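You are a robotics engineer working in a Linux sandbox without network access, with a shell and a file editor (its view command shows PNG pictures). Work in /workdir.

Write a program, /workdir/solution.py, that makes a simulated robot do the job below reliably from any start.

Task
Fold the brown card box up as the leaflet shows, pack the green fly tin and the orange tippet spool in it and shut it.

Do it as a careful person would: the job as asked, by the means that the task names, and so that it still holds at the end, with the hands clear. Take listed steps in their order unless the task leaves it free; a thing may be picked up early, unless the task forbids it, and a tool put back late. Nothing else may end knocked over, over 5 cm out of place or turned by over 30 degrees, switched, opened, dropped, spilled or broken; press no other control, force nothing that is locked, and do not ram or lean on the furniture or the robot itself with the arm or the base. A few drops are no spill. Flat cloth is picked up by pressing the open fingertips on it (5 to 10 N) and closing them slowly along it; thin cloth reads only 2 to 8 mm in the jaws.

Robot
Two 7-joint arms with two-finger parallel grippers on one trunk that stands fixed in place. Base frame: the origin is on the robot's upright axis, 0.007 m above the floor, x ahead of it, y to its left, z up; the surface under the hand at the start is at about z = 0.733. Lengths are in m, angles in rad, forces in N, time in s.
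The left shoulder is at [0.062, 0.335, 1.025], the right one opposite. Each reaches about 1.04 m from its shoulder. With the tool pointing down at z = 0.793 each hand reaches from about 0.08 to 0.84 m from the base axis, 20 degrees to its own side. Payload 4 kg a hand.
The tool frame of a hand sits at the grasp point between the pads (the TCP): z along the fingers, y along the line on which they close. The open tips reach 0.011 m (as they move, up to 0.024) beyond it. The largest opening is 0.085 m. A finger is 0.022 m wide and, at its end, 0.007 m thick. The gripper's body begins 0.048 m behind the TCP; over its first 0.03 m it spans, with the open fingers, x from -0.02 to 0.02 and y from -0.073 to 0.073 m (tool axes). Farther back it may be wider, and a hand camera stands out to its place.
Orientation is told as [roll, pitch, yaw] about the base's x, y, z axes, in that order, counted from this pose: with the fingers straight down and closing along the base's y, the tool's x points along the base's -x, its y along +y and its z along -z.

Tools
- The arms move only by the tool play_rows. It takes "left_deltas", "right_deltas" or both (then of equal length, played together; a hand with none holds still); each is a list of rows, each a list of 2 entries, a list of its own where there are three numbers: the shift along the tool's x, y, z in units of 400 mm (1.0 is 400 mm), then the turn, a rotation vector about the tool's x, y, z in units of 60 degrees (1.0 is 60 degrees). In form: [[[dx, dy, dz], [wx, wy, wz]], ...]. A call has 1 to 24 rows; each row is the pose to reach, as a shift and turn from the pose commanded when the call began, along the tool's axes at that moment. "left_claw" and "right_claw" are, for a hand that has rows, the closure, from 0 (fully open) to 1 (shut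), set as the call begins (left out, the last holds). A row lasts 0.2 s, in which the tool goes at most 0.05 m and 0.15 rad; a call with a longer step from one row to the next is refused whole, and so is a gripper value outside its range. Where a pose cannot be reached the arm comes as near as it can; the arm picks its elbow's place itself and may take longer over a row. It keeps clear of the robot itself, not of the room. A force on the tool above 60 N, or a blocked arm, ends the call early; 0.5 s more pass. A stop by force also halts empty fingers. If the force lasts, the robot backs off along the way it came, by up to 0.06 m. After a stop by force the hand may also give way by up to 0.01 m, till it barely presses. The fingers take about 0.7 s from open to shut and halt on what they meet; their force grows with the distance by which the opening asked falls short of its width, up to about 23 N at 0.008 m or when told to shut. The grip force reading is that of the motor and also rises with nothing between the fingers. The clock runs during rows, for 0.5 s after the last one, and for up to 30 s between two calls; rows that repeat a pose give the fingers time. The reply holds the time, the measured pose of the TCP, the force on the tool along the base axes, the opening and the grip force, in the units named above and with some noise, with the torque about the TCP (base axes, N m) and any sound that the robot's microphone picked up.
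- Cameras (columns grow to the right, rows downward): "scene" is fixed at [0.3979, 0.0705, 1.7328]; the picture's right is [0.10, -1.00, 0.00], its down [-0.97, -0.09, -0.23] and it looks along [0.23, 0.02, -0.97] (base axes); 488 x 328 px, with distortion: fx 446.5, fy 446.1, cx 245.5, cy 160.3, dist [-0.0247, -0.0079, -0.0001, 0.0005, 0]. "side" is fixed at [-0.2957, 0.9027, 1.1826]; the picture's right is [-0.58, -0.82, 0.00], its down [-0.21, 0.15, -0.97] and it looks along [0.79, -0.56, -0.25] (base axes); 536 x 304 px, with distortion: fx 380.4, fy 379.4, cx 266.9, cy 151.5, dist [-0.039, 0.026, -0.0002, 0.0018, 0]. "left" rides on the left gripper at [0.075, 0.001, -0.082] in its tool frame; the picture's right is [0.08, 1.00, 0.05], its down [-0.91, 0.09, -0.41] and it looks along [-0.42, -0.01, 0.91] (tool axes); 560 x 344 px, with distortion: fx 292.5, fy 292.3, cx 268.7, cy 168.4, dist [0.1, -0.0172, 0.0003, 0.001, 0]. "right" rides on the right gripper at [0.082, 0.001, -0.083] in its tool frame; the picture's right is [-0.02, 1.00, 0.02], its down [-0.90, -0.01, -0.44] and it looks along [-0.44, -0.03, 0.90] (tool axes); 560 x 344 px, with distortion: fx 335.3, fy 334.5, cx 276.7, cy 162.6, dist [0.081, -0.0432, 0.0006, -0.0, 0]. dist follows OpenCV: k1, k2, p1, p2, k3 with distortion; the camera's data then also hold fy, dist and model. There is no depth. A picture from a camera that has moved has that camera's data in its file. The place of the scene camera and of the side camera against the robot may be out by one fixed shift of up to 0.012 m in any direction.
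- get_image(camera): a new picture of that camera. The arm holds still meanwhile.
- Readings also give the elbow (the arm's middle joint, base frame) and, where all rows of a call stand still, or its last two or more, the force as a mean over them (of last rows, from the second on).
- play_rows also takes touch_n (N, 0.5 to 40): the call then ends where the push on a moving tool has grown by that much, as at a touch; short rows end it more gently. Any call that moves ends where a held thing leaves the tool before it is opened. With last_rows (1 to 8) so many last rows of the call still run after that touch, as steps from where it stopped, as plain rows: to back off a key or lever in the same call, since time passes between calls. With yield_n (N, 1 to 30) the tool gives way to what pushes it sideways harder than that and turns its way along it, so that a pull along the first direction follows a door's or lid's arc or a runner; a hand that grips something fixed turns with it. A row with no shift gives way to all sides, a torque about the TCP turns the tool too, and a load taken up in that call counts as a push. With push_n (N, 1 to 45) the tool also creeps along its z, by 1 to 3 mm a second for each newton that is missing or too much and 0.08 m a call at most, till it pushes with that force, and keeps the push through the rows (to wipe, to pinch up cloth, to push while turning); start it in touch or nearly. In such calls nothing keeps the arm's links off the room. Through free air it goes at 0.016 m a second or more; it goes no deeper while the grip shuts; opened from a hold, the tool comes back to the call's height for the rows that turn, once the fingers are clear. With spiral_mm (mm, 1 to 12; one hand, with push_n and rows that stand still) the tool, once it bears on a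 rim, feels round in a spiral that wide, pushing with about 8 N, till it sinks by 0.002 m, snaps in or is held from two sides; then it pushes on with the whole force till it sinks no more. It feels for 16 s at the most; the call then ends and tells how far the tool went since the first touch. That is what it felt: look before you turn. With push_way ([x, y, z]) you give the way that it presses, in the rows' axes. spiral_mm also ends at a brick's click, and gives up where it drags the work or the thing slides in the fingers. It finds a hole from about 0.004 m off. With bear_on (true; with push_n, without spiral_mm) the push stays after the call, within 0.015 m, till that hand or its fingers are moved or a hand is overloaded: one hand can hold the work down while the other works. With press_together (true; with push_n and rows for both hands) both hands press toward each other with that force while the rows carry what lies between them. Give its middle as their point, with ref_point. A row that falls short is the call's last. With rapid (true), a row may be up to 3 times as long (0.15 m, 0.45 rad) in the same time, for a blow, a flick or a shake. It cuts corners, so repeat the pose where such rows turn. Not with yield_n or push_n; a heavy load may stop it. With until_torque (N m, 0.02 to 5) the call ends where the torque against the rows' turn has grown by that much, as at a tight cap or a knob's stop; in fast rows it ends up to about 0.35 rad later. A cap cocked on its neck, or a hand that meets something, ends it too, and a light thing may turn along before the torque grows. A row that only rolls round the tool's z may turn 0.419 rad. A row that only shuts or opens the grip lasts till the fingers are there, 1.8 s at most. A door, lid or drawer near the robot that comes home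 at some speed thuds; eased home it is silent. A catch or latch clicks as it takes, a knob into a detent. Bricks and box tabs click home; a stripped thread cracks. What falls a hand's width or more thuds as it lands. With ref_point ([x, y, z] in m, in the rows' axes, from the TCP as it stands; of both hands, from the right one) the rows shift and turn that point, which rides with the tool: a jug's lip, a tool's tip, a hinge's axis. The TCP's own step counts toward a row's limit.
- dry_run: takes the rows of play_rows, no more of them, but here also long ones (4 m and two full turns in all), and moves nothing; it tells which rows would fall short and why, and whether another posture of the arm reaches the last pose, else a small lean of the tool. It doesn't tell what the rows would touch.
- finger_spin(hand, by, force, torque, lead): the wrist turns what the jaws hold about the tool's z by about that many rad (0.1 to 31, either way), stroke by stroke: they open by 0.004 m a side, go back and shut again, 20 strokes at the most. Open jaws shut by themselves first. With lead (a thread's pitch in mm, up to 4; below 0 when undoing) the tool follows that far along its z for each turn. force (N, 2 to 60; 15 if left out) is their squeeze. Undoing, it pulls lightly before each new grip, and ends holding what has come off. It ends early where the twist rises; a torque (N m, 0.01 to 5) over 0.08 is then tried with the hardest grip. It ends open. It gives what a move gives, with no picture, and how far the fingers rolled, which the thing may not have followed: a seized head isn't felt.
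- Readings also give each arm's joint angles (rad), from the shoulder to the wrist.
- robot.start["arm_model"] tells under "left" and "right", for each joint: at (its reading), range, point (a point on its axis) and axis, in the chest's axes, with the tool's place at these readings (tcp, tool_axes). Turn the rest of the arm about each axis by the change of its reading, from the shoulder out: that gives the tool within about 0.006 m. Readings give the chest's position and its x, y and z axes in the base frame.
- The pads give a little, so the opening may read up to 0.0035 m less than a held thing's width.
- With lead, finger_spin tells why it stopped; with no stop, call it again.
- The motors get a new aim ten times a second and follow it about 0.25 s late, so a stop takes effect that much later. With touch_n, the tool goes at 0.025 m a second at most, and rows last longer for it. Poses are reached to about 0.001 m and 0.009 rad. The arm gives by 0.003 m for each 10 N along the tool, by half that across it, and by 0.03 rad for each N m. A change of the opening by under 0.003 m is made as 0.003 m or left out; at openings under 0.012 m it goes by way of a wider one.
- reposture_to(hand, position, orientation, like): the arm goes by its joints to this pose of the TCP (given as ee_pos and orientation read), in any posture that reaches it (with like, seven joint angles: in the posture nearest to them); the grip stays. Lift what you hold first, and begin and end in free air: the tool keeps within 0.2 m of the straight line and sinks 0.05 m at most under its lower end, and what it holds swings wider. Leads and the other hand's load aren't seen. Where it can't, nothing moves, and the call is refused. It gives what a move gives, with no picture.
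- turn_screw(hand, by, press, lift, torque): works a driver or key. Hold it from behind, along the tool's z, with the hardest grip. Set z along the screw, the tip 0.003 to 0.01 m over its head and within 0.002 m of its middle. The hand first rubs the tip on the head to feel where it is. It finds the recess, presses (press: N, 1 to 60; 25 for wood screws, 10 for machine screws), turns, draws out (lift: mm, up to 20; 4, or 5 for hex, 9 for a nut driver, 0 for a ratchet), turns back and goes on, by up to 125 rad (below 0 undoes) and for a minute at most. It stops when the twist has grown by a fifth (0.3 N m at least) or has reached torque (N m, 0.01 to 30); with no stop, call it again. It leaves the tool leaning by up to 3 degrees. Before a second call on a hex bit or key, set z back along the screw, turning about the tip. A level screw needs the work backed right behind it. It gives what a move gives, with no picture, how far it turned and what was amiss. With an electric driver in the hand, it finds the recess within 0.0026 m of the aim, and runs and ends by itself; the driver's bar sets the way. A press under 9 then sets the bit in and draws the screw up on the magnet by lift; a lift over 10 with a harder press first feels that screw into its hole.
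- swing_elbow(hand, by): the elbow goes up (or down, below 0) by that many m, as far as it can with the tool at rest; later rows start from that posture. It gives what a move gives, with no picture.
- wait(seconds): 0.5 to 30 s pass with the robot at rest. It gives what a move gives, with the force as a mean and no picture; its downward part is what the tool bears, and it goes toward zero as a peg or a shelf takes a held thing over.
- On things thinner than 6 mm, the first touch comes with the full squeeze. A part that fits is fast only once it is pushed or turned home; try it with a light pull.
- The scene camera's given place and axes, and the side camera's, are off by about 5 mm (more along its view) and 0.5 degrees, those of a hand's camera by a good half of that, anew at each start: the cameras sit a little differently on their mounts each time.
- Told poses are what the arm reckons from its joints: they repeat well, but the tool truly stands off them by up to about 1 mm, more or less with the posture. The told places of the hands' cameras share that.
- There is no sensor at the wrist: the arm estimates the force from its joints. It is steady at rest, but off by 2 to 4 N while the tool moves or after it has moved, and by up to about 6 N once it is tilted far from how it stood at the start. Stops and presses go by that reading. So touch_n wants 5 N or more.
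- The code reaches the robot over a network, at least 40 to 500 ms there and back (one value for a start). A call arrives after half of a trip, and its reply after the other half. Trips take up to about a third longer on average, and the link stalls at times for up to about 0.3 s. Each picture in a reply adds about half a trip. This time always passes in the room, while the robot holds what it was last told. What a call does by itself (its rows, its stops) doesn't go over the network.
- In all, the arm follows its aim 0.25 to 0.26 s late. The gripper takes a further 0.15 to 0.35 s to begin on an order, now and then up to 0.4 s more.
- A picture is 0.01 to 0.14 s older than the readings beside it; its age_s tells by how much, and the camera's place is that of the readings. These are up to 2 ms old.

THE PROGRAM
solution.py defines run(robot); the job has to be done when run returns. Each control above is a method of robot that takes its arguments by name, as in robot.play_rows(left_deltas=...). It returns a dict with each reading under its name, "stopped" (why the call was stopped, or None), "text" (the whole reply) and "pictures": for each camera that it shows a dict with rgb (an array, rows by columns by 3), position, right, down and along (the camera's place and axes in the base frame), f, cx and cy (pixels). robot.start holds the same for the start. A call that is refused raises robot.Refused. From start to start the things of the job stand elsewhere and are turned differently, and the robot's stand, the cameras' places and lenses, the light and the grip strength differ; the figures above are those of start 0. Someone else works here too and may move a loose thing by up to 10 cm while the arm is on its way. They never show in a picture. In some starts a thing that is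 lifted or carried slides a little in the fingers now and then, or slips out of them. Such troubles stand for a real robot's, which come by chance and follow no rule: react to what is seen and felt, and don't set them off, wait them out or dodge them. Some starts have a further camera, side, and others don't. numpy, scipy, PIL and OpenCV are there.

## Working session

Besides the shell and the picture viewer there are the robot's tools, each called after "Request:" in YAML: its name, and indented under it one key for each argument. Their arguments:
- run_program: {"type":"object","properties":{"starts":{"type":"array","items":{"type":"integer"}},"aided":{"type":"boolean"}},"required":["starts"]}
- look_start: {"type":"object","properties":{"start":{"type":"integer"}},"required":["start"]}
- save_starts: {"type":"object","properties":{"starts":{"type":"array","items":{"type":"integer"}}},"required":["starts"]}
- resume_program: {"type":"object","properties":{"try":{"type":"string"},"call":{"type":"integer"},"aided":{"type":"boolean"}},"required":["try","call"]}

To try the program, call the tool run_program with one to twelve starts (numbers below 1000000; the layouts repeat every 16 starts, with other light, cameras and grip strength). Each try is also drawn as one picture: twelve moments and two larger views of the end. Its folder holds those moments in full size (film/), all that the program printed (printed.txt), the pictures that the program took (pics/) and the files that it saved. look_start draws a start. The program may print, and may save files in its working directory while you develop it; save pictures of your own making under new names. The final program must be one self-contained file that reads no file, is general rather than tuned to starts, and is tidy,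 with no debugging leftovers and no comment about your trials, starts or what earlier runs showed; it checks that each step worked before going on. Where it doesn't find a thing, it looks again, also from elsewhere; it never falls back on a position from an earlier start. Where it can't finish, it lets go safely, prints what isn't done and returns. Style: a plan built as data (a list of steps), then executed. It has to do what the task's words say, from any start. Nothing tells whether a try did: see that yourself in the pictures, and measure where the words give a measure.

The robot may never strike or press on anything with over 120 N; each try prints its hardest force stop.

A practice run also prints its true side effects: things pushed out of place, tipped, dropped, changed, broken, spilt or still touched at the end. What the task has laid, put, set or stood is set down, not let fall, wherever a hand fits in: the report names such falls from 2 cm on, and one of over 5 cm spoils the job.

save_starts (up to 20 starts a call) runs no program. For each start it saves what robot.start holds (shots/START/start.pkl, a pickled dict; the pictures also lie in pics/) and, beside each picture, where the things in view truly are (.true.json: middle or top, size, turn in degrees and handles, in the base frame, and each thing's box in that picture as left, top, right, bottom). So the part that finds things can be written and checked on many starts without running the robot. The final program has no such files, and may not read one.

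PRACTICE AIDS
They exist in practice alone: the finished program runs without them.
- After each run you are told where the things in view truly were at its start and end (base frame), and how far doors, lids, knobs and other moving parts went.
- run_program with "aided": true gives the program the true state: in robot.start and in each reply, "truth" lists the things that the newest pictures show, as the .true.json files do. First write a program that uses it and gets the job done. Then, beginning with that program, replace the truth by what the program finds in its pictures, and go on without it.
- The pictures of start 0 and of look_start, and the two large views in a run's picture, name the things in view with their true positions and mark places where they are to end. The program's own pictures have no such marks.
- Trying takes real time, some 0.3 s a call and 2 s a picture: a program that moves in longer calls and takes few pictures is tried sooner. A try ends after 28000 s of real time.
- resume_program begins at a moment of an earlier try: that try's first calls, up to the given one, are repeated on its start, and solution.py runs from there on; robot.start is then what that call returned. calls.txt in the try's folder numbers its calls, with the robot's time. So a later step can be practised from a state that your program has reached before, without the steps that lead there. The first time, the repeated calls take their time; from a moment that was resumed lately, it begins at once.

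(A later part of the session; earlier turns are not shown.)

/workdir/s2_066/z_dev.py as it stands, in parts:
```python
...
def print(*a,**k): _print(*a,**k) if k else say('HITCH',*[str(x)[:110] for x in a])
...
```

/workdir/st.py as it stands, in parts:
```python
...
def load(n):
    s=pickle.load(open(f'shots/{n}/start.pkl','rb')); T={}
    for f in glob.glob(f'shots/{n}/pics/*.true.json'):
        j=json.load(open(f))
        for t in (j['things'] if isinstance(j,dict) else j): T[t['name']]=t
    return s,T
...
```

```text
truly, at the end (base frame, m): brown card box middle [0.505, 0.056, 0.735], turned -171.0 degrees; green fly tin middle [0.551, 0.059, 0.744], turned -80.0 degrees; brown card box inside top [0.505, 0.054, 0.736], turned -171.0 degrees; orange tippet spool middle [0.479, 0.049, 0.744], turned -74.0 degrees; brown card box wall top middle [0.495, 0.116, 0.79], turned to 94.0 degrees (shut 90.0, open 0.0); brown card box lid flap middle [0.497, 0.108, 0.77], turned to 88.8 degrees (shut 90.0, open 0.0); brown card box front wall middle [0.495, 0.119, 0.762], turned to 89.5 degrees (shut 90.0, open 0.0); brown card box back wall middle [0.515, -0.008, 0.762], turned to 87.6 degrees (shut 90.0, open 0.0); brown card box inner wall middle [0.496, 0.112, 0.762], turned to 85.3 degrees (shut 90.0, open 0.0); brown card box left front ear middle [0.557, 0.126, 0.762], turned to 89.6 degrees (shut 90.0, open 0.0); brown card box right front ear middle [0.434, 0.106, 0.762], turned to 89.6 degrees (shut 90.0, open 0.0); brown card box lid middle [0.506, 0.049, 0.791], turned to 90.8 degrees (shut 90.0, open 0.0); brown card box left back ear middle [0.576, 0.006, 0.762], turned to 89.5 degrees (shut 90.0, open 0.0); brown card box right back ear middle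 [0.453, -0.014, 0.762], turned to 89.5 degrees (shut 90.0, open 0.0); brown card box left lid wing middle [0.59, 0.066, 0.771], turned to 95.3 degrees (shut 90.0, open 0.0); brown card box right lid wing middle [0.422, 0.039, 0.771], turned to 95.9 degrees (shut 90.0, open 0.0)
truly, parts that move: brown card box inner wall turns from 90 (shut) to 0 (open) degrees: -0 at the start, -0.8 to 109.2 on the way, 85.3 at the end; brown card box lid flap turns from 90 (shut) to 0 (open) degrees: -0 at the start, -0 to 115.3 on the way, 88.8 at the end; brown card box wall top turns from 90 (shut) to 0 (open) degrees: -0 at the start, -0.1 to 97.6 on the way, 94 at the end; brown card box lid turns from 90 (shut) to 0 (open) degrees: -0 at the start, -0.3 to 90.8 on the way, 90.8 at the end; brown card box left lid wing turns from 90 (shut) to 0 (open) degrees: 0 at the start, 0 to 163.6 on the way, 95.3 at the end; brown card box front wall turns from 90 (shut) to 0 (open) degrees: -0 at the start, -0 to 91.8 on the way, 89.5 at the end; brown card box right lid wing turns from 90 (shut) to 0 (open) degrees: 0 at the start, 0 to 163.3 on the way, 95.9 at the end; brown card box back wall turns from 90 (shut) to 0 (open) degrees: -0 at the start, -0.1 to 90.5 on the way, 87.6 at the end
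The box is folded, packed and shut.

start 847203: the program ran to its end; ended at 572 s after 345 calls; force stops 0; side effects: none; picture: runs/067_start847203/film.png
truly, at the start (base frame, m): brown card box middle [0.632, -0.009, 0.738], turned 174.0 degrees; green fly tin middle [0.731, 0.261, 0.744], turned 143.0 degrees; brown card box inside top [0.632, -0.011, 0.74], turned 174.0 degrees; orange tippet spool middle [0.691, -0.388, 0.745], turned -111.0 degrees; brown card box lid flap middle [0.605, -0.268, 0.738], turned to -0.0 degrees (shut 90.0, open 0.0); brown card box right lid wing middle [0.507, -0.178, 0.738], turned to 0.0 degrees (shut 90.0, open 0.0); brown card box lid middle [0.614, -0.187, 0.738], turned to -0.0 degrees (shut 90.0, open 0.0); brown card box right back ear middle [0.504, -0.087, 0.738], turned to 0.0 degrees (shut 90.0, open 0.0); brown card box back wall middle [0.623, -0.101, 0.738], turned to -0.0 degrees (shut 90.0, open 0.0); brown card box left lid wing middle [0.72, -0.201, 0.738], turned to 0.0 degrees (shut 90.0, open 0.0); brown card box left back ear middle [0.741, -0.111, 0.738], turned to 0.0 degrees (shut 90.0, open 0.0); brown card box right side middle [0.514, 0.003, 0.738], turned to -0.0 degrees (shut 90.0, open 0.0); brown card box left side middle [0.751, -0.022, 0.738], turned to -0.0 degrees (shut 90.0, open 0.0); brown card box right front ear middle [0.523, 0.093, 0.738], turned to -0.0 degrees (shut 90.0, open 0.0); brown card box front wall middle [0.642, 0.082, 0.738], turned to -0.0 degrees (shut 90.0, open 0.0); box leaflet middle [0.928, -0.105, 0.87], turned -86.0 degrees
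truly, at the end (base frame, m): brown card box middle [0.585, 0.018, 0.738], turned 177.0 degrees; green fly tin middle [0.631, 0.012, 0.747], turned 88.0 degrees; brown card box inside top [0.585, 0.016, 0.74], turned 177.0 degrees; orange tippet spool middle [0.559, 0.017, 0.748], turned -111.0 degrees; brown card box wall top middle [0.589, 0.079, 0.793], turned to 89.6 degrees (shut 90.0, open 0.0); brown card box front wall middle [0.589, 0.082, 0.766], turned to 89.5 degrees (shut 90.0, open 0.0); brown card box lid flap middle [0.588, 0.071, 0.771], turned to 87.9 degrees (shut 90.0, open 0.0); brown card box back wall middle [0.581, -0.047, 0.766], turned to 87.7 degrees (shut 90.0, open 0.0); brown card box inner wall middle [0.588, 0.075, 0.766], turned to 89.7 degrees (shut 90.0, open 0.0); brown card box right front ear middle [0.527, 0.082, 0.766], turned to 89.6 degrees (shut 90.0, open 0.0); brown card box left front ear middle [0.651, 0.075, 0.766], turned to 89.6 degrees (shut 90.0, open 0.0); brown card box left back ear middle [0.644, -0.046, 0.766], turned to 89.5 degrees (shut 90.0, open 0.0); brown card box right back ear middle [0.52, -0.039, 0.766], turned to 89.5 degrees (shut 90.0, open 0.0); brown card box lid middle [0.585, 0.011, 0.794], turned to 91.8 degrees (shut 90.0, open 0.0); brown card box left lid wing middle [0.67, 0.009, 0.774], turned to 93.6 degrees (shut 90.0, open 0.0); brown card box right lid wing middle [0.499, 0.019, 0.774], turned to 93.9 degrees (shut 90.0, open 0.0)
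truly, parts that move: brown card box lid flap turns from 90 (shut) to 0 (open) degrees: -0 at the start, -0 to 113.4 on the way, 87.9 at the end; brown card box right lid wing turns from 90 (shut) to 0 (open) degrees: 0 at the start, 0 to 161.7 on the way, 93.9 at the end; brown card box lid turns from 90 (shut) to 0 (open) degrees: -0 at the start, -0.1 to 91.8 on the way, 91.8 at the end; brown card box right back ear turns from 90 (shut) to 0 (open) degrees: 0 at the start, -27.9 to 151.4 on the way, 89.5 at the end; brown card box back wall turns from 90 (shut) to 0 (open) degrees: -0 at the start, -0.1 to 90.5 on the way, 87.7 at the end; brown card box left lid wing turns from 90 (shut) to 0 (open) degrees: 0 at the start, 0 to 162.3 on the way, 93.6 at the end; brown card box left back ear turns from 90 (shut) to 0 (open) degrees: 0 at the start, -27.9 to 150.5 on the way, 89.5 at the end; brown card box right side turns from 90 (shut) to 0 (open) degrees: -0 at the start, -0 to 146.7 on the way, 90 at the end
The box is folded, packed and shut.
```

View /workdir/runs/067_start79/film.png

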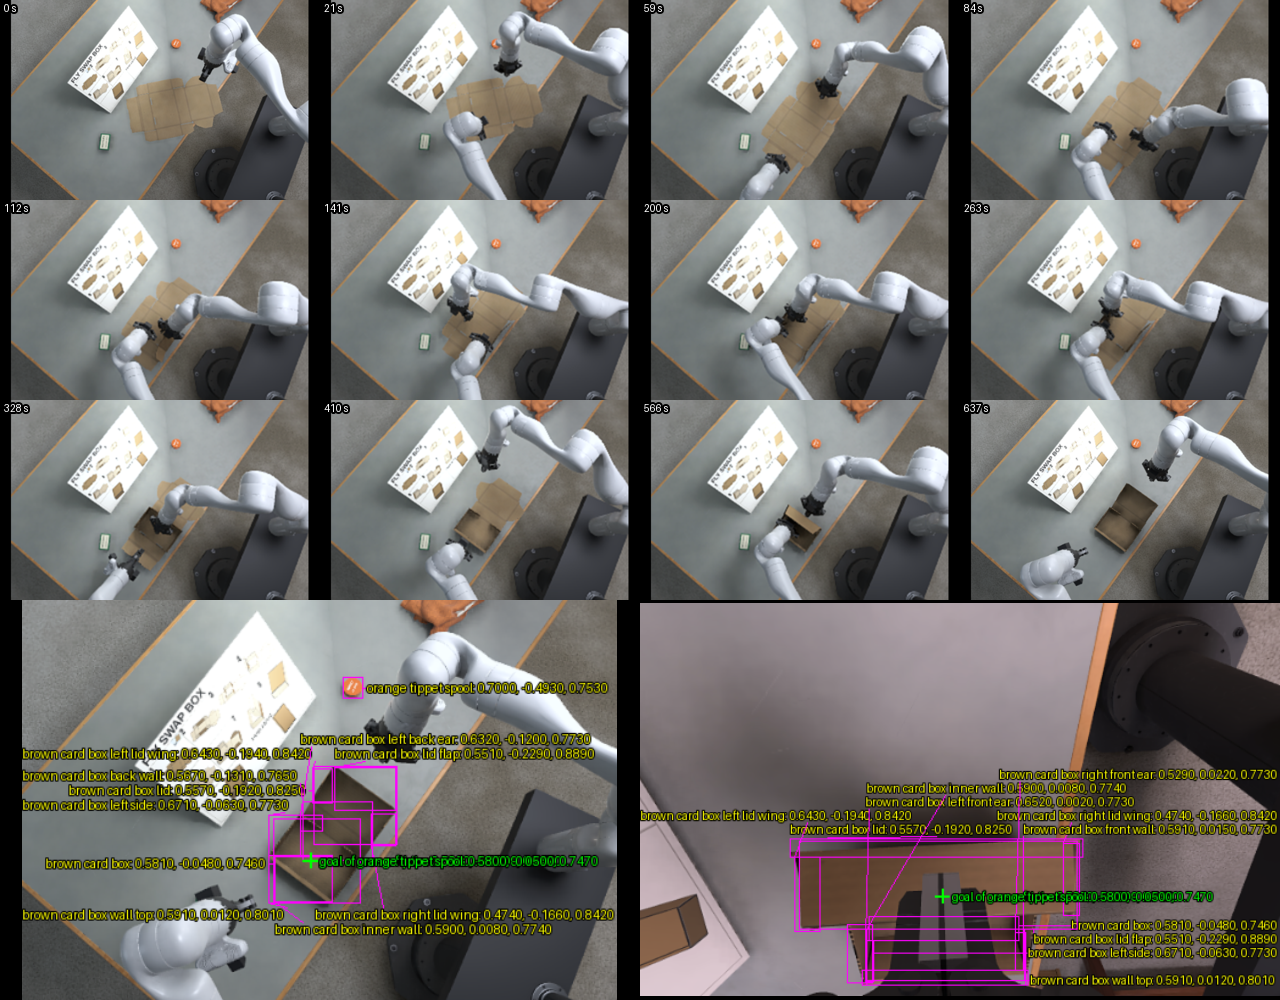

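```bash
cd /workdir; cat s2/b_arms.py s2/f_hands.py s2/h_plan.py
```

```text
# ---------------------------------------------------------------- the arms

class ArmModel:
    """Forward and inverse kinematics of one arm in the base frame."""

    def __init__(self, start, hand):
        model = start["arm_model"][hand]
        chest, axes = np.array(start["chest position"]), np.array(start["chest axes"])
        self.at = np.array(model["at"])
        self.low, self.high = np.array(model["range"]).T
        self.points = chest + np.array(model["point"]) @ axes
        self.axes = np.array([unit(a) for a in model["axis"]]) @ axes
        self.shoulder = self.points[1]
        self.tcp = chest + np.array(model["tcp"]) @ axes
        self.tool = (np.array(model["tool_axes"]) @ axes).T

    def forward(self, joints):
        """Tool position and axes, and the joints' points and axes."""
        turn, shift, points, axes = np.eye(3), np.zeros(3), [], []
        for point, axis, angle in zip(self.points, self.axes, joints - self.at):
            points.append(turn @ point + shift)
            axes.append(turn @ axis)
            turn = turn @ rotation(axis * angle)
            shift = points[-1] - turn @ point
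        return turn @ self.tcp + shift, turn @ self.tool, np.array(points), np.array(axes)

    def inverse(self, pose, seed, upright=0.0):
        """Joints near the seed for a pose, and the miss; `upright` draws the elbow over the arm."""
        joints = np.array(seed, float)
        for _ in range(60):
            position, tool, points, axes = self.forward(joints)
            error = np.r_[pose[0] - position, 0.3 * rotation_vector(pose[1] @ tool.T)]
            jacobian = np.vstack([np.cross(axes, position - points).T, 0.3 * axes.T])
            inverse = jacobian.T @ np.linalg.inv(jacobian @ jacobian.T + 1e-4 * np.eye(6))
            wish = -upright * joints * [0, 0, 1, 0, 0, 0, 0]
            step = inverse @ (error - jacobian @ wish) + wish
            joints = np.clip(joints + step / max(1.0, np.abs(step).max() / 0.4), self.low, self.high)
            if np.abs(step).max() < 1e-3:
                break
        return joints, np.linalg.norm(error)

    def margin(self, joints):
        return min((joints - self.low).min(), (self.high - joints).min())

    def posture(self, pose):
        """The elbow-up joints for a pose."""
        seeds = [vec(0, 0.7, 0, 1.4, 0, 1.0, roll) for roll in (0.0, -2.0, 2.0)]
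        found = [self.inverse(pose, seed, upright=1.0) for seed in seeds]
        return min(found, key=lambda f: 100 * f[1] - self.margin(f[0]))[0]


class Hitch(Exception):
    """A step did not go as planned."""


def tip_reach(opening):
    """How far the fingertips reach beyond the TCP at this opening (mm)."""
    return np.sqrt(57.5 ** 2 - (opening / 2 - 5.7) ** 2) - 33.0


def hand_balls(opening):
    """Rows of (centre, radius) in mm of the tool frame that cover a hand."""
    tip, half = tip_reach(opening), opening / 2
    finger = [(x, half + 6, tip - back, 9) for x in (-6, 6) for back in range(6, 45, 8)]
    finger += [(0, half + 16, tip - 45, 16), (0, 0.3 * half + 38, -52, 24), (0, 15, -60, 24)]
    body = [(0, 0, -100, 48), (0, 0, -150, 52), (75, 0, -100, 35)]
    return np.array(body + [(x, side * y, z, radius) for x, y, z, radius in finger for side in (-1, 1)])


def between(a, b, step, turn=0.14):
    """Evenly spaced poses from a (left out) to b."""
    swing = rotation_vector(a[1].T @ b[1])
    count = int(np.ceil(max(1, np.linalg.norm(b[0] - a[0]) / step, np.linalg.norm(swing) / turn)))
    return [(a[0] + (b[0] - a[0]) * k / count, a[1] @ rotation(swing * k / count))
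            for k in range(1, count + 1)]


class Arms:
    """Moves the hands through absolute poses of the base frame and keeps the latest readings."""

    def __init__(self, robot):
        self.robot = robot
        self.reading = robot.start
        self.model = {hand: ArmModel(robot.start, hand) for hand in ("left", "right")}
        self.aim = {hand: self.pose(hand) for hand in self.model}
        self.opening = {hand: self.width(hand) for hand in self.model}
        self.ordered, self.clicks, self.adrift = dict(self.opening), 0, set()

    def pose(self, hand):
        turn = Rotation.from_euler("xyz", self.reading[hand + "_orientation"]).as_matrix()
        return np.array(self.reading[hand + "_ee_pos"]), turn @ FINGERS_DOWN

    def joints(self, hand):
        return np.array(self.reading[hand + "_joint angles"])

    def width(self, hand):
        return 1000 * self.reading[hand + "_gripper_width"]

    def force(self, hand):
        return np.array(self.reading.get(hand + "_mean force", self.reading[hand + "_contact_force"]))

    def balls(self):
        """Rows of (centre, radius) that cover both arms and hands."""
        balls = []
        for hand, model in self.model.items():
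            position, tool = self.pose(hand)
            balls += [vec(*(position + tool @ ball[:3]), ball[3]) for ball in hand_balls(self.width(hand)) / 1000]
            joints = [*model.forward(self.joints(hand))[2][[1, 3, 5]], position - 0.2 * tool[:, 2]]
            balls += [vec(*point, 0.065) for a, b in zip(joints, joints[1:]) for point in np.linspace(a, b, 9)]
        return np.array(balls)

    def take(self, reply):
        self.reading = reply
        self.clicks += reply["text"].count("click")

    def play(self, rows, openings, **options):
        """Plays the rows of one or both hands so that they end together."""
        count = max(map(len, rows.values()))
        rows = {hand: [poses[((k + 1) * len(poses) - 1) // count] for k in range(count)]
                for hand, poses in rows.items()}
        self.ordered.update(openings)
        for first in range(0, count, 24):
            call = dict(options)
            for hand, poses in rows.items():
                origin, axes = self.aim[hand]
                call[hand + "_deltas"] = [
                    [(axes.T @ (position - origin) / 0.4).tolist(),
                     (rotation_vector(axes.T @ tool) / (np.pi / 3)).tolist()]
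                    for position, tool in poses[first:first + 24]]
                if first == 0 and hand in openings:
                    call[hand + "_claw"] = float(np.clip(1 - openings[hand] / 85, 0, 1))
            self.take(self.robot.play_rows(**call))
            for hand, poses in rows.items():
                self.aim[hand] = poses[first:first + 24][-1]
            if self.reading["stopped"] or "hand out of reach" in self.reading["text"]:
                self.after_stop({hand: poses[first:] for hand, poses in rows.items()}, openings, options)
                break

    def after_stop(self, rows, openings, options):
        """Goes on where card has merely sprung off fingers that were not gripping it; any other stop is a hitch."""
        stop, intended = self.reading["stopped"], dict(self.aim)
        halted = set(HANDS if stop else rows)
        self.adrift |= halted
        self.aim.update({hand: self.pose(hand) for hand in halted})
        sprung = re.search(r"row (\d+) \((left|right) hand\): the held thing left", stop or "")
        if not sprung or not self.ordered[sprung[2]]:
            raise Hitch(stop or "out of reach")
        rest = {hand: rows.get(hand, [])[int(sprung[1]):] or [intended[hand]] for hand in HANDS}
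        self.play({hand: between(self.aim[hand], poses[0], 0.01) for hand, poses in rest.items()}, openings, **options)
        self.play(rest, {}, **options)

    def wait(self, seconds):
        self.take(self.robot.wait(seconds=seconds))

    def reposture(self, hand, pose):
        """Goes to the pose by the joints, into the elbow-up posture."""
        orientation = Rotation.from_matrix(pose[1] @ FINGERS_DOWN).as_euler("xyz")
        self.take(self.robot.reposture_to(hand=hand, position=pose[0].tolist(), orientation=orientation.tolist(),
                                          like=self.model[hand].posture(pose).tolist()))
        self.aim[hand] = self.pose(hand) if self.reading["stopped"] else pose
        self.adrift.discard(hand)


# ---------------------------------------------------------------- the hands, in the box's frame

Leg = namedtuple("Leg", "tip attitude speed")
Fold = namedtuple("Fold", "hinge out length attitude opening")


def leaning(end, lean, sideways=0.0):
    """A hand that closes across the box, its body and camera toward its own end."""
    return axes_from(vec(-tan(sideways), -end * tan(lean), -1), vec(0, end, 0))


def lengthwise(end, lean):
    """A hand that closes along the box, leaning toward its own end, its camera away from the robot."""
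    return axes_from(leaning(end, lean)[:, 2], vec(-1, 0, 0))


def corner(attitude, way):
    """From the middle of the shut fingertips to their outermost corner or edge along `way`."""
    x, y = attitude[:, 0], attitude[:, 1]
    return 11 * x * np.sign(round(x @ way, 3)) + 7.5 * y * np.sign(round(y @ way, 3))


def low_corner(attitude, out, opening):
    """From the middle of the fingertips to the low corner that pushes against `out`; a pad's, if open."""
    if not opening:
        return corner(attitude, -UP - 0.05 * out)
    x, y = attitude[:, 0], attitude[:, 1]
    return 11 * x * np.sign(round(-x[2], 3)) + opening / 2 * y * np.sign(y @ out)


def midway(end, y, z, lean, speed=60, ahead=11, attitude=leaning):
    """A leg in the box's middle plane for the point `ahead` of the fingertips' middle, seen from their end."""
    return Leg(vec(0, y + end * ahead * cos(lean), z - ahead * sin(lean)), attitude(end, lean), speed)


class Hands:
    """Moves the middles of the fingertips along legs that are given in a frame on the table."""

    def __init__(self, robot, frame):
        self.arms, self.frame = Arms(robot), frame
        self.held_at, self.attempt = None, 0

    def hand(self, end):
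        return hands_for(self.frame)[end]

    def pose(self, end, tip, attitude):
        tool = axes_from(self.frame.axes @ attitude[:, 2], self.frame.axes @ attitude[:, 0])
        return self.frame.place(tip) - tool[:, 2] * tip_reach(self.arms.opening[self.hand(end)]) / 1000, tool

    def stance(self, end, position, tool):
        reach = tip_reach(self.arms.opening[self.hand(end)]) / 1000
        local = self.frame.axes.T @ tool
        return self.frame.local(position + tool[:, 2] * reach), axes_from(local[:, 2], local[:, 0])

    def tip(self, end):
        return self.stance(end, *self.arms.pose(self.hand(end)))[0]

    def aimed(self, end):
        return self.stance(end, *self.arms.aim[self.hand(end)])

    def force(self, end):
        return self.frame.axes.T @ self.arms.force(self.hand(end))

    def width(self, end):
        return self.arms.width(self.hand(end))

    def shifted(self, end, shift, speed):
        tip, attitude = self.aimed(end)
        return Leg(tip + shift, attitude, speed)

    def over(self, end, tip, attitude, height=90):
        """Legs up, across and down to a place."""
        here, now = self.aimed(end)
        up = [Leg(vec(*here[:2], height), now, 200)] if here[2] < height - 5 else []
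        return up + [Leg(vec(*tip[:2], max(height, tip[2])), attitude, 240), Leg(tip, attitude, 160)]

    def move(self, legs, openings=None, **options):
        """Moves one or both hands along their legs, at the legs' speeds in mm/s."""
        openings = {self.hand(end): opening for end, opening in (openings or {}).items()}
        self.arms.opening.update(openings)
        rows = {}
        for end in legs:
            poses = [self.arms.aim[self.hand(end)]]
            for tip, attitude, speed in legs[end]:
                poses += between(poses[-1], self.pose(end, tip, attitude), min(0.048, speed * 0.0002))
            rows[self.hand(end)] = poses[1:]
        self.arms.play(rows, openings, **options)

    def go(self, end, *legs, opening=None, **options):
        self.move({end: legs}, None if opening is None else {end: opening}, **options)

    def grip(self, end, opening):
        hand = self.hand(end)
        self.arms.opening[hand] = opening
        self.arms.play({hand: [self.arms.aim[hand]]}, {hand: opening})

    def bear(self, wanted, tries=3):
        """Shifts the hands' aims until they feel these forces (NaN: any)."""
        for _ in range(tries):
            excess = {end: np.nan_to_num(self.force(end) - force) for end, force in wanted.items()}
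            if max(np.abs(force).max() for force in excess.values()) < 2.0:
                return
            self.move({end: [self.shifted(end, np.clip(force * [0.65, 0.75, 0.5], -9, 9), 25)] * 2
                       for end, force in excess.items()})

    def pressing(self, end, spot, lean=25, depth=11):
        """Legs that press shut fingers on card that lies flat."""
        attitude = leaning(end, lean)
        tip = vec(*spot[:2], CARD) - corner(attitude, -UP)
        return self.over(end, tip + 8 * UP, attitude) + [Leg(tip + depth * vec(0.2, 0, -1), attitude, 30)]

    def hold(self, end, spot, lean=25):
        """Holds the box down at this spot."""
        self.go(end, *self.pressing(end, spot, lean), opening=0)
        if self.force(end)[2] < 6 or self.tip(end)[2] > 12:
            raise Hitch("the holding fingers are not on flat card")
        self.held_at = self.tip(end)
        self.bear({end: vec(-3, np.nan, 32)}, 1)
        if self.force(end)[2] < 24:
            self.bear({end: vec(-2, np.nan, 32)}, 1)

    def slid(self, end):
        """How far the card has slid with the holding fingers."""
        return (self.tip(end) - self.held_at) * [1, 1, 0]

    def follow(self, end):
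        self.frame = self.frame.moved(self.slid(end))

    def letting_go(self, end):
        """Legs that take the load off a pressing hand without dragging the card."""
        return [Leg(self.tip(end) + lift * UP, self.aimed(end)[1], 60) for lift in (1, 10)]

    def hook(self, end, fold, start, stop, push):
        """Presses a fingertip on a panel's cut edge and carries that round the crease by friction."""
        hinge, out, length, attitude, opening = fold
        edge = (hinge + out * length * cos(start) + UP * max(length * sin(start) - 12, 0)
                - low_corner(attitude, out, opening))
        if start:
            self.go(end, *self.over(end, edge + 12 * out, attitude, 0), opening=opening)
        else:
            self.go(end, *self.over(end, edge - 12 * out + 12 * UP, attitude, 75),
                    Leg(edge - 12 * out - 1.5 * UP, attitude, 25), opening=opening)
            edge[2] = min(self.tip(end)[2] - CARD - 0.2 + 0.5 * out[0], edge[2]) - 0.8 * self.attempt
            self.go(end, Leg(edge - 12 * out + 7 * UP, attitude, 60), Leg(edge + 6 * out + 7 * UP, attitude, 60),
                    Leg(edge + 6 * out, attitude, 20))
        self.go(end, Leg(edge - 7 * out, attitude, 25))
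        unstrained = Leg(*self.aimed(-end), 10)
        self.bear({end: np.where(out == 0, np.nan, push * out), -end: np.where(out == 0, np.nan, -0.7 * push * out)})
        base = self.aimed(end)[0] - length * (out * cos(start) + UP * sin(start))
        arc = [Leg(base + length * (out * cos(angle) + UP * sin(angle)), attitude, 40)
               for angle in np.arange(start + 5, stop + 1, 5)]
        self.go(end, *arc[:4])
        self.go(end, *arc[4:8] or arc[-1:])
        self.move({end: arc[8:] or [self.shifted(end, 8 * out, 40)], -end: [unstrained]})
        self.follow(-end)

    def lift_edge(self, end, fold, start, stop, push):
        """Raises a panel; a flat one is first lifted a little and let go, to get the finger well under its edge."""
        if start < 8:
            self.hook(end, fold, 0, 40, push)
            self.go(end, self.shifted(end, 26 * fold.out - 22 * UP, 60))
            start = 15
        self.hook(end, fold, min(start, stop - 10), stop, push)

    def get_behind(self, end, fold, start, push):
        """Gets shut fingers behind a panel, which is hooked up first if it lies flat."""
        if start < 25:
            self.hook(end, fold, 0, 60, push)
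        else:
            beside = fold.hinge + fold.out * (fold.length + 8) + 10 * UP - low_corner(fold.attitude, fold.out, 0)
            self.go(end, *self.over(end, beside, fold.attitude, 75), opening=0)

    def crease(self, end, fold, angle, dwell):
        """Pushes a raised panel on to this angle and keeps it there while the crease sets."""
        hinge, out, length, attitude, opening = fold
        contact = low_corner(attitude, out, opening) if opening else corner(attitude, -out - 0.05 * UP)
        radii, half = length - vec(8, 10, 12, 14, 14, 14, 14, 14), CARD / 2
        arc = [Leg(hinge + out * (radius * cos(a) + half * sin(a)) + UP * (half + radius * sin(a) - half * cos(a))
                   - contact, attitude, 70) for radius, a in zip(radii, np.linspace(85, angle, len(radii)))]
        if opening:
            self.grip(end, opening)
        self.go(end, *arc)
        push = UP * cos(angle) - out * sin(angle)
        for _ in range(2):
            self.follow(-end)
            lag = (arc[-1].tip - self.tip(end)) @ push
            self.go(end, self.shifted(end, push * np.clip(1.6 * lag, -2, 10), 40))
        self.arms.wait(dwell)
        self.go(end, *[leg._replace(speed=130) for leg in arc[::-2]],
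                Leg(hinge + out * 25 + UP * (length + 14) - contact, attitude, 130))


# ---------------------------------------------------------------- the plan

Step = namedtuple("Step", "goal action check")
EARS = [name for end in ("front", "back") for name in PANELS if name.endswith(end + " ear")]
PLAN = [
    Step("blank found", (Job.survey,), (Job.blank_found,)),
    Step("blank laid ready", (Job.lay_ready,), (Job.lies_ready,)),
    *[Step(side + " side up", (Job.fold_side, side + " side"),
           (Job.folded, "tray",
            {side + " side": (84.5, 100), side + " front ear": (-50, 50), side + " back ear": (-50, 50)}))
      for side in ("near", "far")],
    *[Step(name + " in", (Job.fold_ear, name), (Job.folded, "tray", {name: (66, 110)})) for name in EARS],
    Step("front wall up", (Job.raise_front,),
         (Job.folded, "tray", {"front wall": (22, 68), "inner wall": (-25, 55), "wall top": (-35, 45)})),
    Step("inner wall locked", (Job.lock_inner_wall,), (Job.locked,)),
    *[Step(name + " up", (Job.fold_wing, name), (Job.folded, "lid", {name: (88, 106)}))
      for name in ("far wing", "near wing")],
    Step("flap up", (Job.fold_flap,), (Job.folded, "lid", {"flap": (35, 80)})),
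    Step("back wall up", (Job.raise_back,), (Job.folded, "open", {"back wall": (25, 65), "lid": (-20, 20)})),
    Step("tin packed", (Job.pack, "tin", -26), (Job.lies_inside, "tin", -60, 10)),
    Step("tin moved up", (Job.nudge_tin,), (Job.lies_inside, "tin", -60, -40)),
    Step("spool packed", (Job.pack, "spool", 27), (Job.lies_inside, "spool", -55, 55)),
    Step("lid shut", (Job.shut,), (Job.is_shut,)),
]
ATTEMPTS = (0, 1, 2, 1, 2)


def carry_out(job, step):
    """Tries a step until its check says that it worked; a higher attempt is made with more force."""
    def succeeds(method, *arguments):
        try:
            return method(job, *arguments) in (None, True)
        except (Hitch, job.robot.Refused, ValueError, cv2.error) as trouble:
            print(f"{step.goal}: {trouble}")
            return False

    for job.attempt in ATTEMPTS:
        succeeds(Job.keep_in_place)
        if not succeeds(*step.action):
            succeeds(Job.break_off)
        succeeds(Job.let_go)
        if succeeds(*step.check):
            return True
    return False


def run(robot):
    job = Job(robot)
    for index, step in enumerate(PLAN):
        if not carry_out(job, step):
            print("Not done: " + ", ".join(rest.goal for rest in PLAN[index:]))
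            return
    print("The box is folded, packed and shut.")
```

```bash
cd /workdir && cat s2/z_dev.py; cat B; sed -n 255,323p runs/067_start79/calls.txt | tr '\n' ';'; ls runs/067_start79/pics | grep -v json | tr '\n' ' '
```

```text
import pickle, time, json, sys, traceback
from scipy.spatial import cKDTree
import functools
class DEV: T={}; f=open('log.txt','w'); job=None; n=0; prev={}; t0=time.time(); looks=[]; pics=[]; step=''; err=None
_print=print
def say(*a): _print(*a,file=DEV.f,flush=True)
def print(*a,**k): _print(*a,**k) if k else say('HITCH',*[str(x)[:110] for x in a])
def fmt(v,n=0): return '['+' '.join(f'{x:.{n}f}' for x in v)+']'
def short(k): return ''.join(w[0] for w in k.split()).upper().replace('FW','FWi' if 'wing' in k else 'FW') if ' ' in k else k
def things(r):
    T=r.get('truth') or []
    for t in (T.get('things',[]) if isinstance(T,dict) else T): DEV.T[t['name']]=dict(t,n=DEV.n)
PIV={'back wall':(0,64),'front wall':(0,-64),'right side':(91.5,0),'left side':(-91.5,0)}
def true_box(z=None):
    T=DEV.T;b=T.get('brown card box')
    if not b: return None
    A={k[15:]:t['now'] for k,t in T.items() if 'now' in t and k.startswith('brown')}
    P=[((0,0),b['centre'])]
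    for k,t in T.items():
        s=k[15:]
        if t['n']!=b['n']: continue
        if s in PIV: P.append((PIV[s],t['pivot']))
        if s=='lid flap' and 'back wall' in A and 'lid' in A: P.append(((0,64+55.2*cos(A['back wall'])+118*cos(A['back wall']+A['lid'])),t['pivot']))
        if s=='lid' and 'back wall' in A: P.append(((0,64+55.2*cos(A['back wall'])),t['pivot']))
    a=np.array([p[0] for p in P])/1e3;c=np.array([p[1][:2] for p in P]);a=a[:,0]+1j*a[:,1];c=c[:,0]+1j*c[:,1]
    yaw=np.angle(((c-c.mean())*(a-a.mean()).conj()).sum()+0.003*np.exp(1j*np.radians(b['yaw'])));o=(c-a*np.exp(1j*yaw)).mean()
    near='right' if np.cos(yaw)<0 else 'left'
    A={k.replace('lid ','').replace(near,'near').replace('left','far').replace('right','far'):v for k,v in A.items()}
    return Box(Frame(vec(o.real,o.imag,(b['centre'][2]+sum(b['foot_top_z'])-0.0045)/3 if z is None else z),np.degrees(yaw)+90),A)
def odd_lines(r): return [l for l in r['text'].split('\n') if l and not l.startswith(('left_','right_','chest','clock','stopped')) and 'joints allow' not in l and 'so far' not in l]
def log(r):
    j=DEV.job;keep=j.arms.reading;j.arms.reading=r;f=sys._getframe(2);tag=''
    while f and not tag:
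        if f.f_code.co_name not in ('play','go','move','wait','grip','dplay','carry','reposture'): tag=f.f_code.co_name
        f=f.f_back
    s=''
    for end,c in ((FRONT,'F'),(BACK,'B')):
        now=np.r_[j.frame.place(j.tip(end))*1e3,j.force(end)/2.5,j.width(end)]
        if np.abs(now-DEV.prev.get(c,0)).max()>1:
            DEV.prev[c]=now; s+=f' {c}{fmt(j.tip(end),1)}f{fmt(j.force(end))}'+(f'w{j.width(end):.0f}' if j.width(end)>1 else '')
    b=true_box()
    if b:
        e=np.r_[j.frame.local(b.frame.origin),(b.frame.heading-j.frame.heading+180)%360-180]
        if np.abs(e-DEV.prev.get('e',0)).max()>1.2: DEV.prev['e']=e; s+=' box'+fmt(e,1)
        for k,v in b.angles.items():
            if abs(v-DEV.prev.get(k,0))>1.5: DEV.prev[k]=v; s+=f' {short(k)}={v:.0f}'
        for k in ('green fly tin','orange tippet spool'):
            t=DEV.T.get(k)
            if t and np.abs(np.array(t['centre'])-DEV.prev.get(k,0)).max()>0.0015: DEV.prev[k]=np.array(t['centre']); s+=f" {k.split()[-1]}{fmt(j.frame.local(DEV.prev[k]))}t{t['tilt']}"
    say(f"#{DEV.n} {r.get('clock',0):.0f}s {tag}:{s}",(r['stopped'] or '')[:90],*[l[:150] for l in odd_lines(r)]); j.arms.reading=keep
class Spy:
    def __init__(s,robot): s.r=robot; s.start=robot.start; s.Refused=robot.Refused; things(robot.start)
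    def __getattr__(s,name):
        def call(**k):
            j=DEV.job; names=[f.name for f in traceback.extract_stack()]; hit=None
            if INJECT and name=='play_rows' and DEV.step not in DEV.hit:
                odds=max([{'fold_side':.06,'fold_ear':.25,'raise_front':.04,'raise_back':.3,'shut':.08,'pack':.15}.get(n,0) for n in names])
                for e in (FRONT,BACK):
                    h=j.hand(e)
                    if h+'_deltas' in k and j.width(e)>1.2 and j.tip(e)[2]<(75 if 'fold_ear' in names else 110) and DEV.rng.random()<(odds if j.arms.ordered[h] else .3): hit=h
            if hit:
                DEV.hit.add(DEV.step); row=int(DEV.rng.integers(len(k[hit+'_deltas'])))+1; aim=dict(j.arms.aim)
                for h in HANDS:
                    if h+'_deltas' in k:
                        k[h+'_deltas']=k[h+'_deltas'][:row]; d,w=k[h+'_deltas'][-1]; p,R=aim[h]; aim[h]=(p+R@np.array(d)*.4,R@rotation(np.array(w)*np.pi/3))
                keep=j.arms.reading; j.arms.reading=s.r.play_rows(**k); DEV.n+=1
                k={h+'_deltas':[[(R.T@(j.arms.pose(h)[0]-p)/.4).tolist(),(rotation_vector(R.T@j.arms.pose(h)[1])/(np.pi/3)).tolist()]] for h,(p,R) in aim.items()}; j.arms.reading=keep
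                say('   !! TEST STOP',*[n for n in names[-7:-1] if n not in ('play','dplay','move','go','succeeds','carry_out')],'grip'*(not j.arms.ordered[hit]))
            r=getattr(s.r,name)(**k); DEV.n+=1; things(r)
            if hit: r=dict(r,stopped=f'stopped in row {row} ({hit} hand): the held thing left (test)')
            if name!='get_image': log(r)
            else:
                j=DEV.job;b=true_box();p=dict(r['pictures'][k['camera']]);p['rgb']=cv2.imencode('.png',np.asarray(p['rgb']))[1]
                with open('views.pkl','ab') as f: pickle.dump(dict(n=DEV.n,step=DEV.step,by=sys._getframe(2).f_code.co_name,cam=k['camera'],pic=p,fix=j.fixes[k['camera']].copy(),balls=j.arms.balls(),prior=(j.frame.origin,j.frame.heading,dict(j.angles)),true=b and (b.frame.origin,b.frame.heading,b.angles),T={k:v for k,v in DEV.T.items() if 'brown' not in k}),f)
            return r
        return call
@functools.lru_cache(200)
def hand_cloud(w):
    t=tip_reach(w);P=[]
    def ring(x0,x1,y,z):
        for x in np.linspace(x0,x1,int((x1-x0)/9)+2): P.extend([(x,y,z),(x,-y,z)])
        for v in np.linspace(-y,y,int(2*y/9)+2): P.extend([(x0,v,z),(x1,v,z)])
    for z in np.arange(t,-100,-7):
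        y=np.interp(-z,[-t,5-t,35-t,44-t,60,75,100],[w/2+7.5,w/2+13.5,w/2+17,w/2+26,61+w*.14,61+w*.14,40]);x=11 if z>t-40 else 19.5
        ring(-x,x,y,z)
    for z in np.arange(-90,-360,-9):
        r=37.5 if z>-145 else 46
        for a in range(0,360,12): P.append((r*cos(a),r*sin(a),z))
    for z in np.arange(-82,-121,-9): ring(-53,-32,15,z); ring(40,100,15,max(z,-113))
    for z in (-145,-160): ring(0,70,45,z)
    return np.array(P)/1000
_play=Arms.play
def dplay(arms,rows,openings,**o):
    best=(1e9,0);n=max(map(len,rows.values()))
    for k in range(n):
        P=[rows[h][((k+1)*len(rows[h])-1)//n] if h in rows else arms.pose(h) for h in arms.aim]
        if np.linalg.norm(P[0][0]-P[1][0])>0.22: continue
        C=[hand_cloud(int(arms.opening[h]))@R.T+p for h,(p,R) in zip(arms.aim,P)]
        d=cKDTree(C[0]).query(C[1],distance_upper_bound=0.012)[0];i=d.argmin()
        if d[i]<best[0]: best=(d[i],C[1][i])
    if best[0]<0.005: say(f'   !! hands {best[0]*1e3:.0f} mm apart at {fmt(DEV.job.frame.local(best[1]))} in call {DEV.n+1}')
    return _play(arms,rows,openings,**o)
Arms.play=dplay
_adopt=Job.adopt
def adopt(j,box):
    t=true_box()
    if t:
        say('   seen-true',fmt(np.r_[t.frame.local(box.frame.origin),(box.frame.heading-t.frame.heading+180)%360-180],1),*[f'{short(k)}={v:.0f}/{t.angles[k]:.0f}' for k,v in box.angles.items() if abs(v-t.angles[k])>3])
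        if USE_TRUTH: box=true_box(box.frame.origin[2])
    else: say('   seen',fmt(np.r_[j.frame.local(box.frame.origin),(box.frame.heading-j.frame.heading+180)%360-180],1),*[f'{short(k)}={v:.0f}' for k,v in box.angles.items() if abs(v)>3])
    _adopt(j,box)
Job.adopt=adopt
_track=track_box
def track_box(box,views,changed):
    b=_track(box,views,changed); s=outline_share(b,views)
    if s<0.93: say(f'   !! share {s:.2f}')
    return b
_find=find_thing
def find_thing(view,name,level):
    s=_find(view,name,level);t=[v for k,v in DEV.T.items() if k.endswith(name) and 'goal' not in k]
    say('   found',name,view.camera,s and fmt(np.r_[DEV.job.frame.local(s.middle)[:2],s.length,s.width]),*([fmt(np.r_[DEV.job.frame.local(np.array(t[0]['centre']))[:2],np.array(t[0]['size'][:2])*1e3])] if t else []))
    return s
def plain(x):
    if isinstance(x,Frame): return f'Frame({plain(x.origin)},{float(x.heading)})'
    if isinstance(x,np.ndarray): return f'np.array({np.round(x,7).tolist()})'
    if isinstance(x,Sighting): return 'Sighting'+plain(tuple(x))
    if isinstance(x,dict): return '{'+','.join(f'{k!r}:{plain(v)}' for k,v in x.items())+'}'
    if isinstance(x,(tuple,list)): return '('+''.join(plain(v)+',' for v in x)+')'
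    return repr(x.item() if isinstance(x,np.generic) else x)
def run(robot):
    first=0; DEV.hit=set(); DEV.rng=np.random.default_rng([INJECT,int(abs(robot.start['left_ee_pos'][0])*1e4)])
    if RESUME: robot.start.update(RESUME['start']); DEV.n=RESUME['n']; first=RESUME['step']
    robot=Spy(robot); j=DEV.job=Job(robot)
    if RESUME: j.__dict__.update(RESUME['job']); j.arms.aim=RESUME['aim'] or j.arms.aim; j.arms.opening=RESUME['opening']
    if RESUME and RESUME.get('mid'):
        j.arms.adrift=set(HANDS); j.arms.clicks=2*(first>9); j.break_off(); j.let_go(); c=PLAN[first].check; say('CHECK',c[0](j,*c[1:]))
    try:
        for i,step in list(enumerate(PLAN))[first:LAST]:
            DEV.step=step.goal; say(f'== {i} {step.goal} (call {DEV.n})')
            with open('state.txt','a') as f: print(plain(dict(step=i,n=DEV.n,aim=j.arms.aim,opening=j.arms.opening,job={k:v for k,v in j.__dict__.items() if k not in ('arms','robot')},start={k:robot.start[k] for k in ('arm_model','chest position','chest axes')})),file=f)
            if not carry_out(j,step): say('FAILED',step.goal); break
        else: say('DONE')
    except Hitch as e: say('HITCH',e)
    except Exception: say('CRASH',traceback.format_exc()[-900:])
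    say('real',round(time.time()-DEV.t0))
#!/bin/bash
# ./B [rundir step] ; env TRUTH=1 LAST=n
cd /workdir
{ cat s2/[a-y]_*.py; echo; echo "USE_TRUTH=${TRUTH:-0}; LAST=${LAST:-99}; INJECT=${INJECT:-0}"
if [ -n "$1" ]; then echo -n "RESUME="; grep "^{'step':$2," runs/$1/state.txt | head -1; grep "^== $2 " runs/$1/log.txt >&2; else echo "RESUME=None"; fi
cat s2/z_dev.py; } > solution.py; python3 -m py_compile solution.py
python3 lint.py
255 506.2 s play_rows;256 507.5 s play_rows;257 509.1 s play_rows;258 510.8 s play_rows;259 512.4 s play_rows;260 514.9 s play_rows;261 515.9 s play_rows;262 517.0 s play_rows;263 518.3 s wait;264 520.4 s play_rows;265 522.8 s play_rows;266 526.2 s play_rows;267 526.5 s get_image;268 527.1 s get_image;269 530.3 s play_rows;270 532.0 s play_rows;271 533.5 s play_rows;272 535.9 s play_rows;273 537.4 s play_rows;274 540.2 s play_rows;275 544.0 s wait;276 546.1 s play_rows;277 548.2 s play_rows;278 550.2 s play_rows;279 553.4 s play_rows;280 559.8 s play_rows;281 560.9 s play_rows;282 565.7 s wait;283 569.5 s play_rows;284 571.9 s play_rows;285 574.3 s play_rows;286 574.7 s get_image;287 575.2 s get_image;288 578.1 s play_rows;289 584.0 s play_rows;290 585.4 s play_rows;291 585.8 s get_image;292 588.2 s play_rows;293 588.6 s get_image;294 592.5 s play_rows;295 594.3 s play_rows;296 595.5 s play_rows;297 596.6 s play_rows;298 597.9 s play_rows;299 598.9 s play_rows;300 600.2 s play_rows;301 602.2 s play_rows;302 603.9 s play_rows;303 607.1 s play_rows;304 608.5 s play_rows;305 610.1 s play_rows;306 611.5 s play_rows;307 613.0 s play_rows;308 614.9 s play_rows;309 616.8 s play_rows;310 618.4 s play_rows;311 619.8 s play_rows;312 621.4 s play_rows;313 622.6 s play_rows;314 623.9 s play_rows;315 625.5 s play_rows;316 626.9 s play_rows;317 628.4 s play_rows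;318 629.5 s play_rows;319 630.7 s play_rows;320 632.5 s play_rows;321 633.9 s play_rows;322 635.4 s play_rows;323 636.5 s play_rows;000_left.png 000_right.png 000_scene.png 000_side.png 004_scene.png 006_left.png 007_right.png 010_left.png 011_right.png 014_left.png 015_right.png 029_left.png 030_right.png 038_left.png 039_right.png 076_left.png 077_right.png 111_left.png 112_right.png 128_left.png 129_right.png 144_left.png 145_right.png 161_left.png 162_right.png 177_left.png 178_right.png 207_left.png 208_right.png 244_left.png 245_right.png 267_left.png 268_right.png 289_left.png 290_right.png 310_left.png 311_right.png 331_left.png 332_right.png 336_left.png 338_left.png 
```

```bash
cd /workdir && cat rp.py | head -40; python3 - <<'E'
from PIL import Image
import json,glob
d='runs/067_start79/'
n=[d+'pics/331_left.png',d+'pics/336_left.png',d+'pics/338_left.png']+sorted(glob.glob(d+'film/*'))[-3:]
ims=[Image.open(x).convert('RGB') for x in n]
w=max(i.width for i in ims);h=max(i.height for i in ims)
M=Image.new('RGB',(3*w,2*h))
for k,i in enumerate(ims): M.paste(i,((k%3)*w,(k//3)*h))
M.save('/tmp/m.png');print(M.size)
for x in n[:3]:
    j=json.load(open(x[:-3]+'json')); print(x,j)
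E
```

```text
"""replay the survey of a final-build run from its pictures: python3 rp.py rundir refdir(with state.txt)"""
import sys, json, glob, numpy as np, cv2
src=''.join(open(f).read() for f in sorted(glob.glob('s2/[a-y]_*.py'))); exec(src)
def pic(p):
    d=json.load(open(p[:-4]+'.json')); d['rgb']=cv2.imread(p)[...,::-1]; return d
def state(ref,step):
    return eval([l for l in open(f'runs/{ref}/state.txt') if l.startswith("{'step':%d,"%step)][0])
(1920, 800)
runs/067_start79/pics/331_left.png {'position': [0.6183, 0.1469, 0.9577], 'right': [0.9954, -0.0923, -0.0235], 'down': [-0.0628, -0.8217, 0.5666], 'along': [-0.0716, -0.5625, -0.8237], 'f': 337.5, 'cx': 284.8, 'cy': 167.7, 'fy': 337.6, 'dist': [0.1, -0.0218, -0.0013, -0.0014, 0], 'model': 'radial', 'age_s': 0.028}
runs/067_start79/pics/336_left.png {'position': [0.7942, 0.0808, 0.9213], 'right': [-0.8972, -0.4412, 0.0181], 'down': [-0.4385, 0.895, 0.0816], 'along': [-0.0522, 0.0653, -0.9965], 'f': 337.5, 'cx': 284.8, 'cy': 167.7, 'fy': 337.6, 'dist': [0.1, -0.0218, -0.0013, -0.0014, 0], 'model': 'radial', 'age_s': 0.04}
runs/067_start79/pics/338_left.png {'position': [0.746, 0.0882, 0.9908], 'right': [-0.897, -0.4416, 0.0182], 'down': [-0.439, 0.8948, 0.0817], 'along': [-0.0525, 0.0653, -0.9965], 'f': 337.5, 'cx': 284.8, 'cy': 167.7, 'fy': 337.6, 'dist': [0.1, -0.0218, -0.0013, -0.0014, 0], 'model': 'radial', 'age_s': 0.044}
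```

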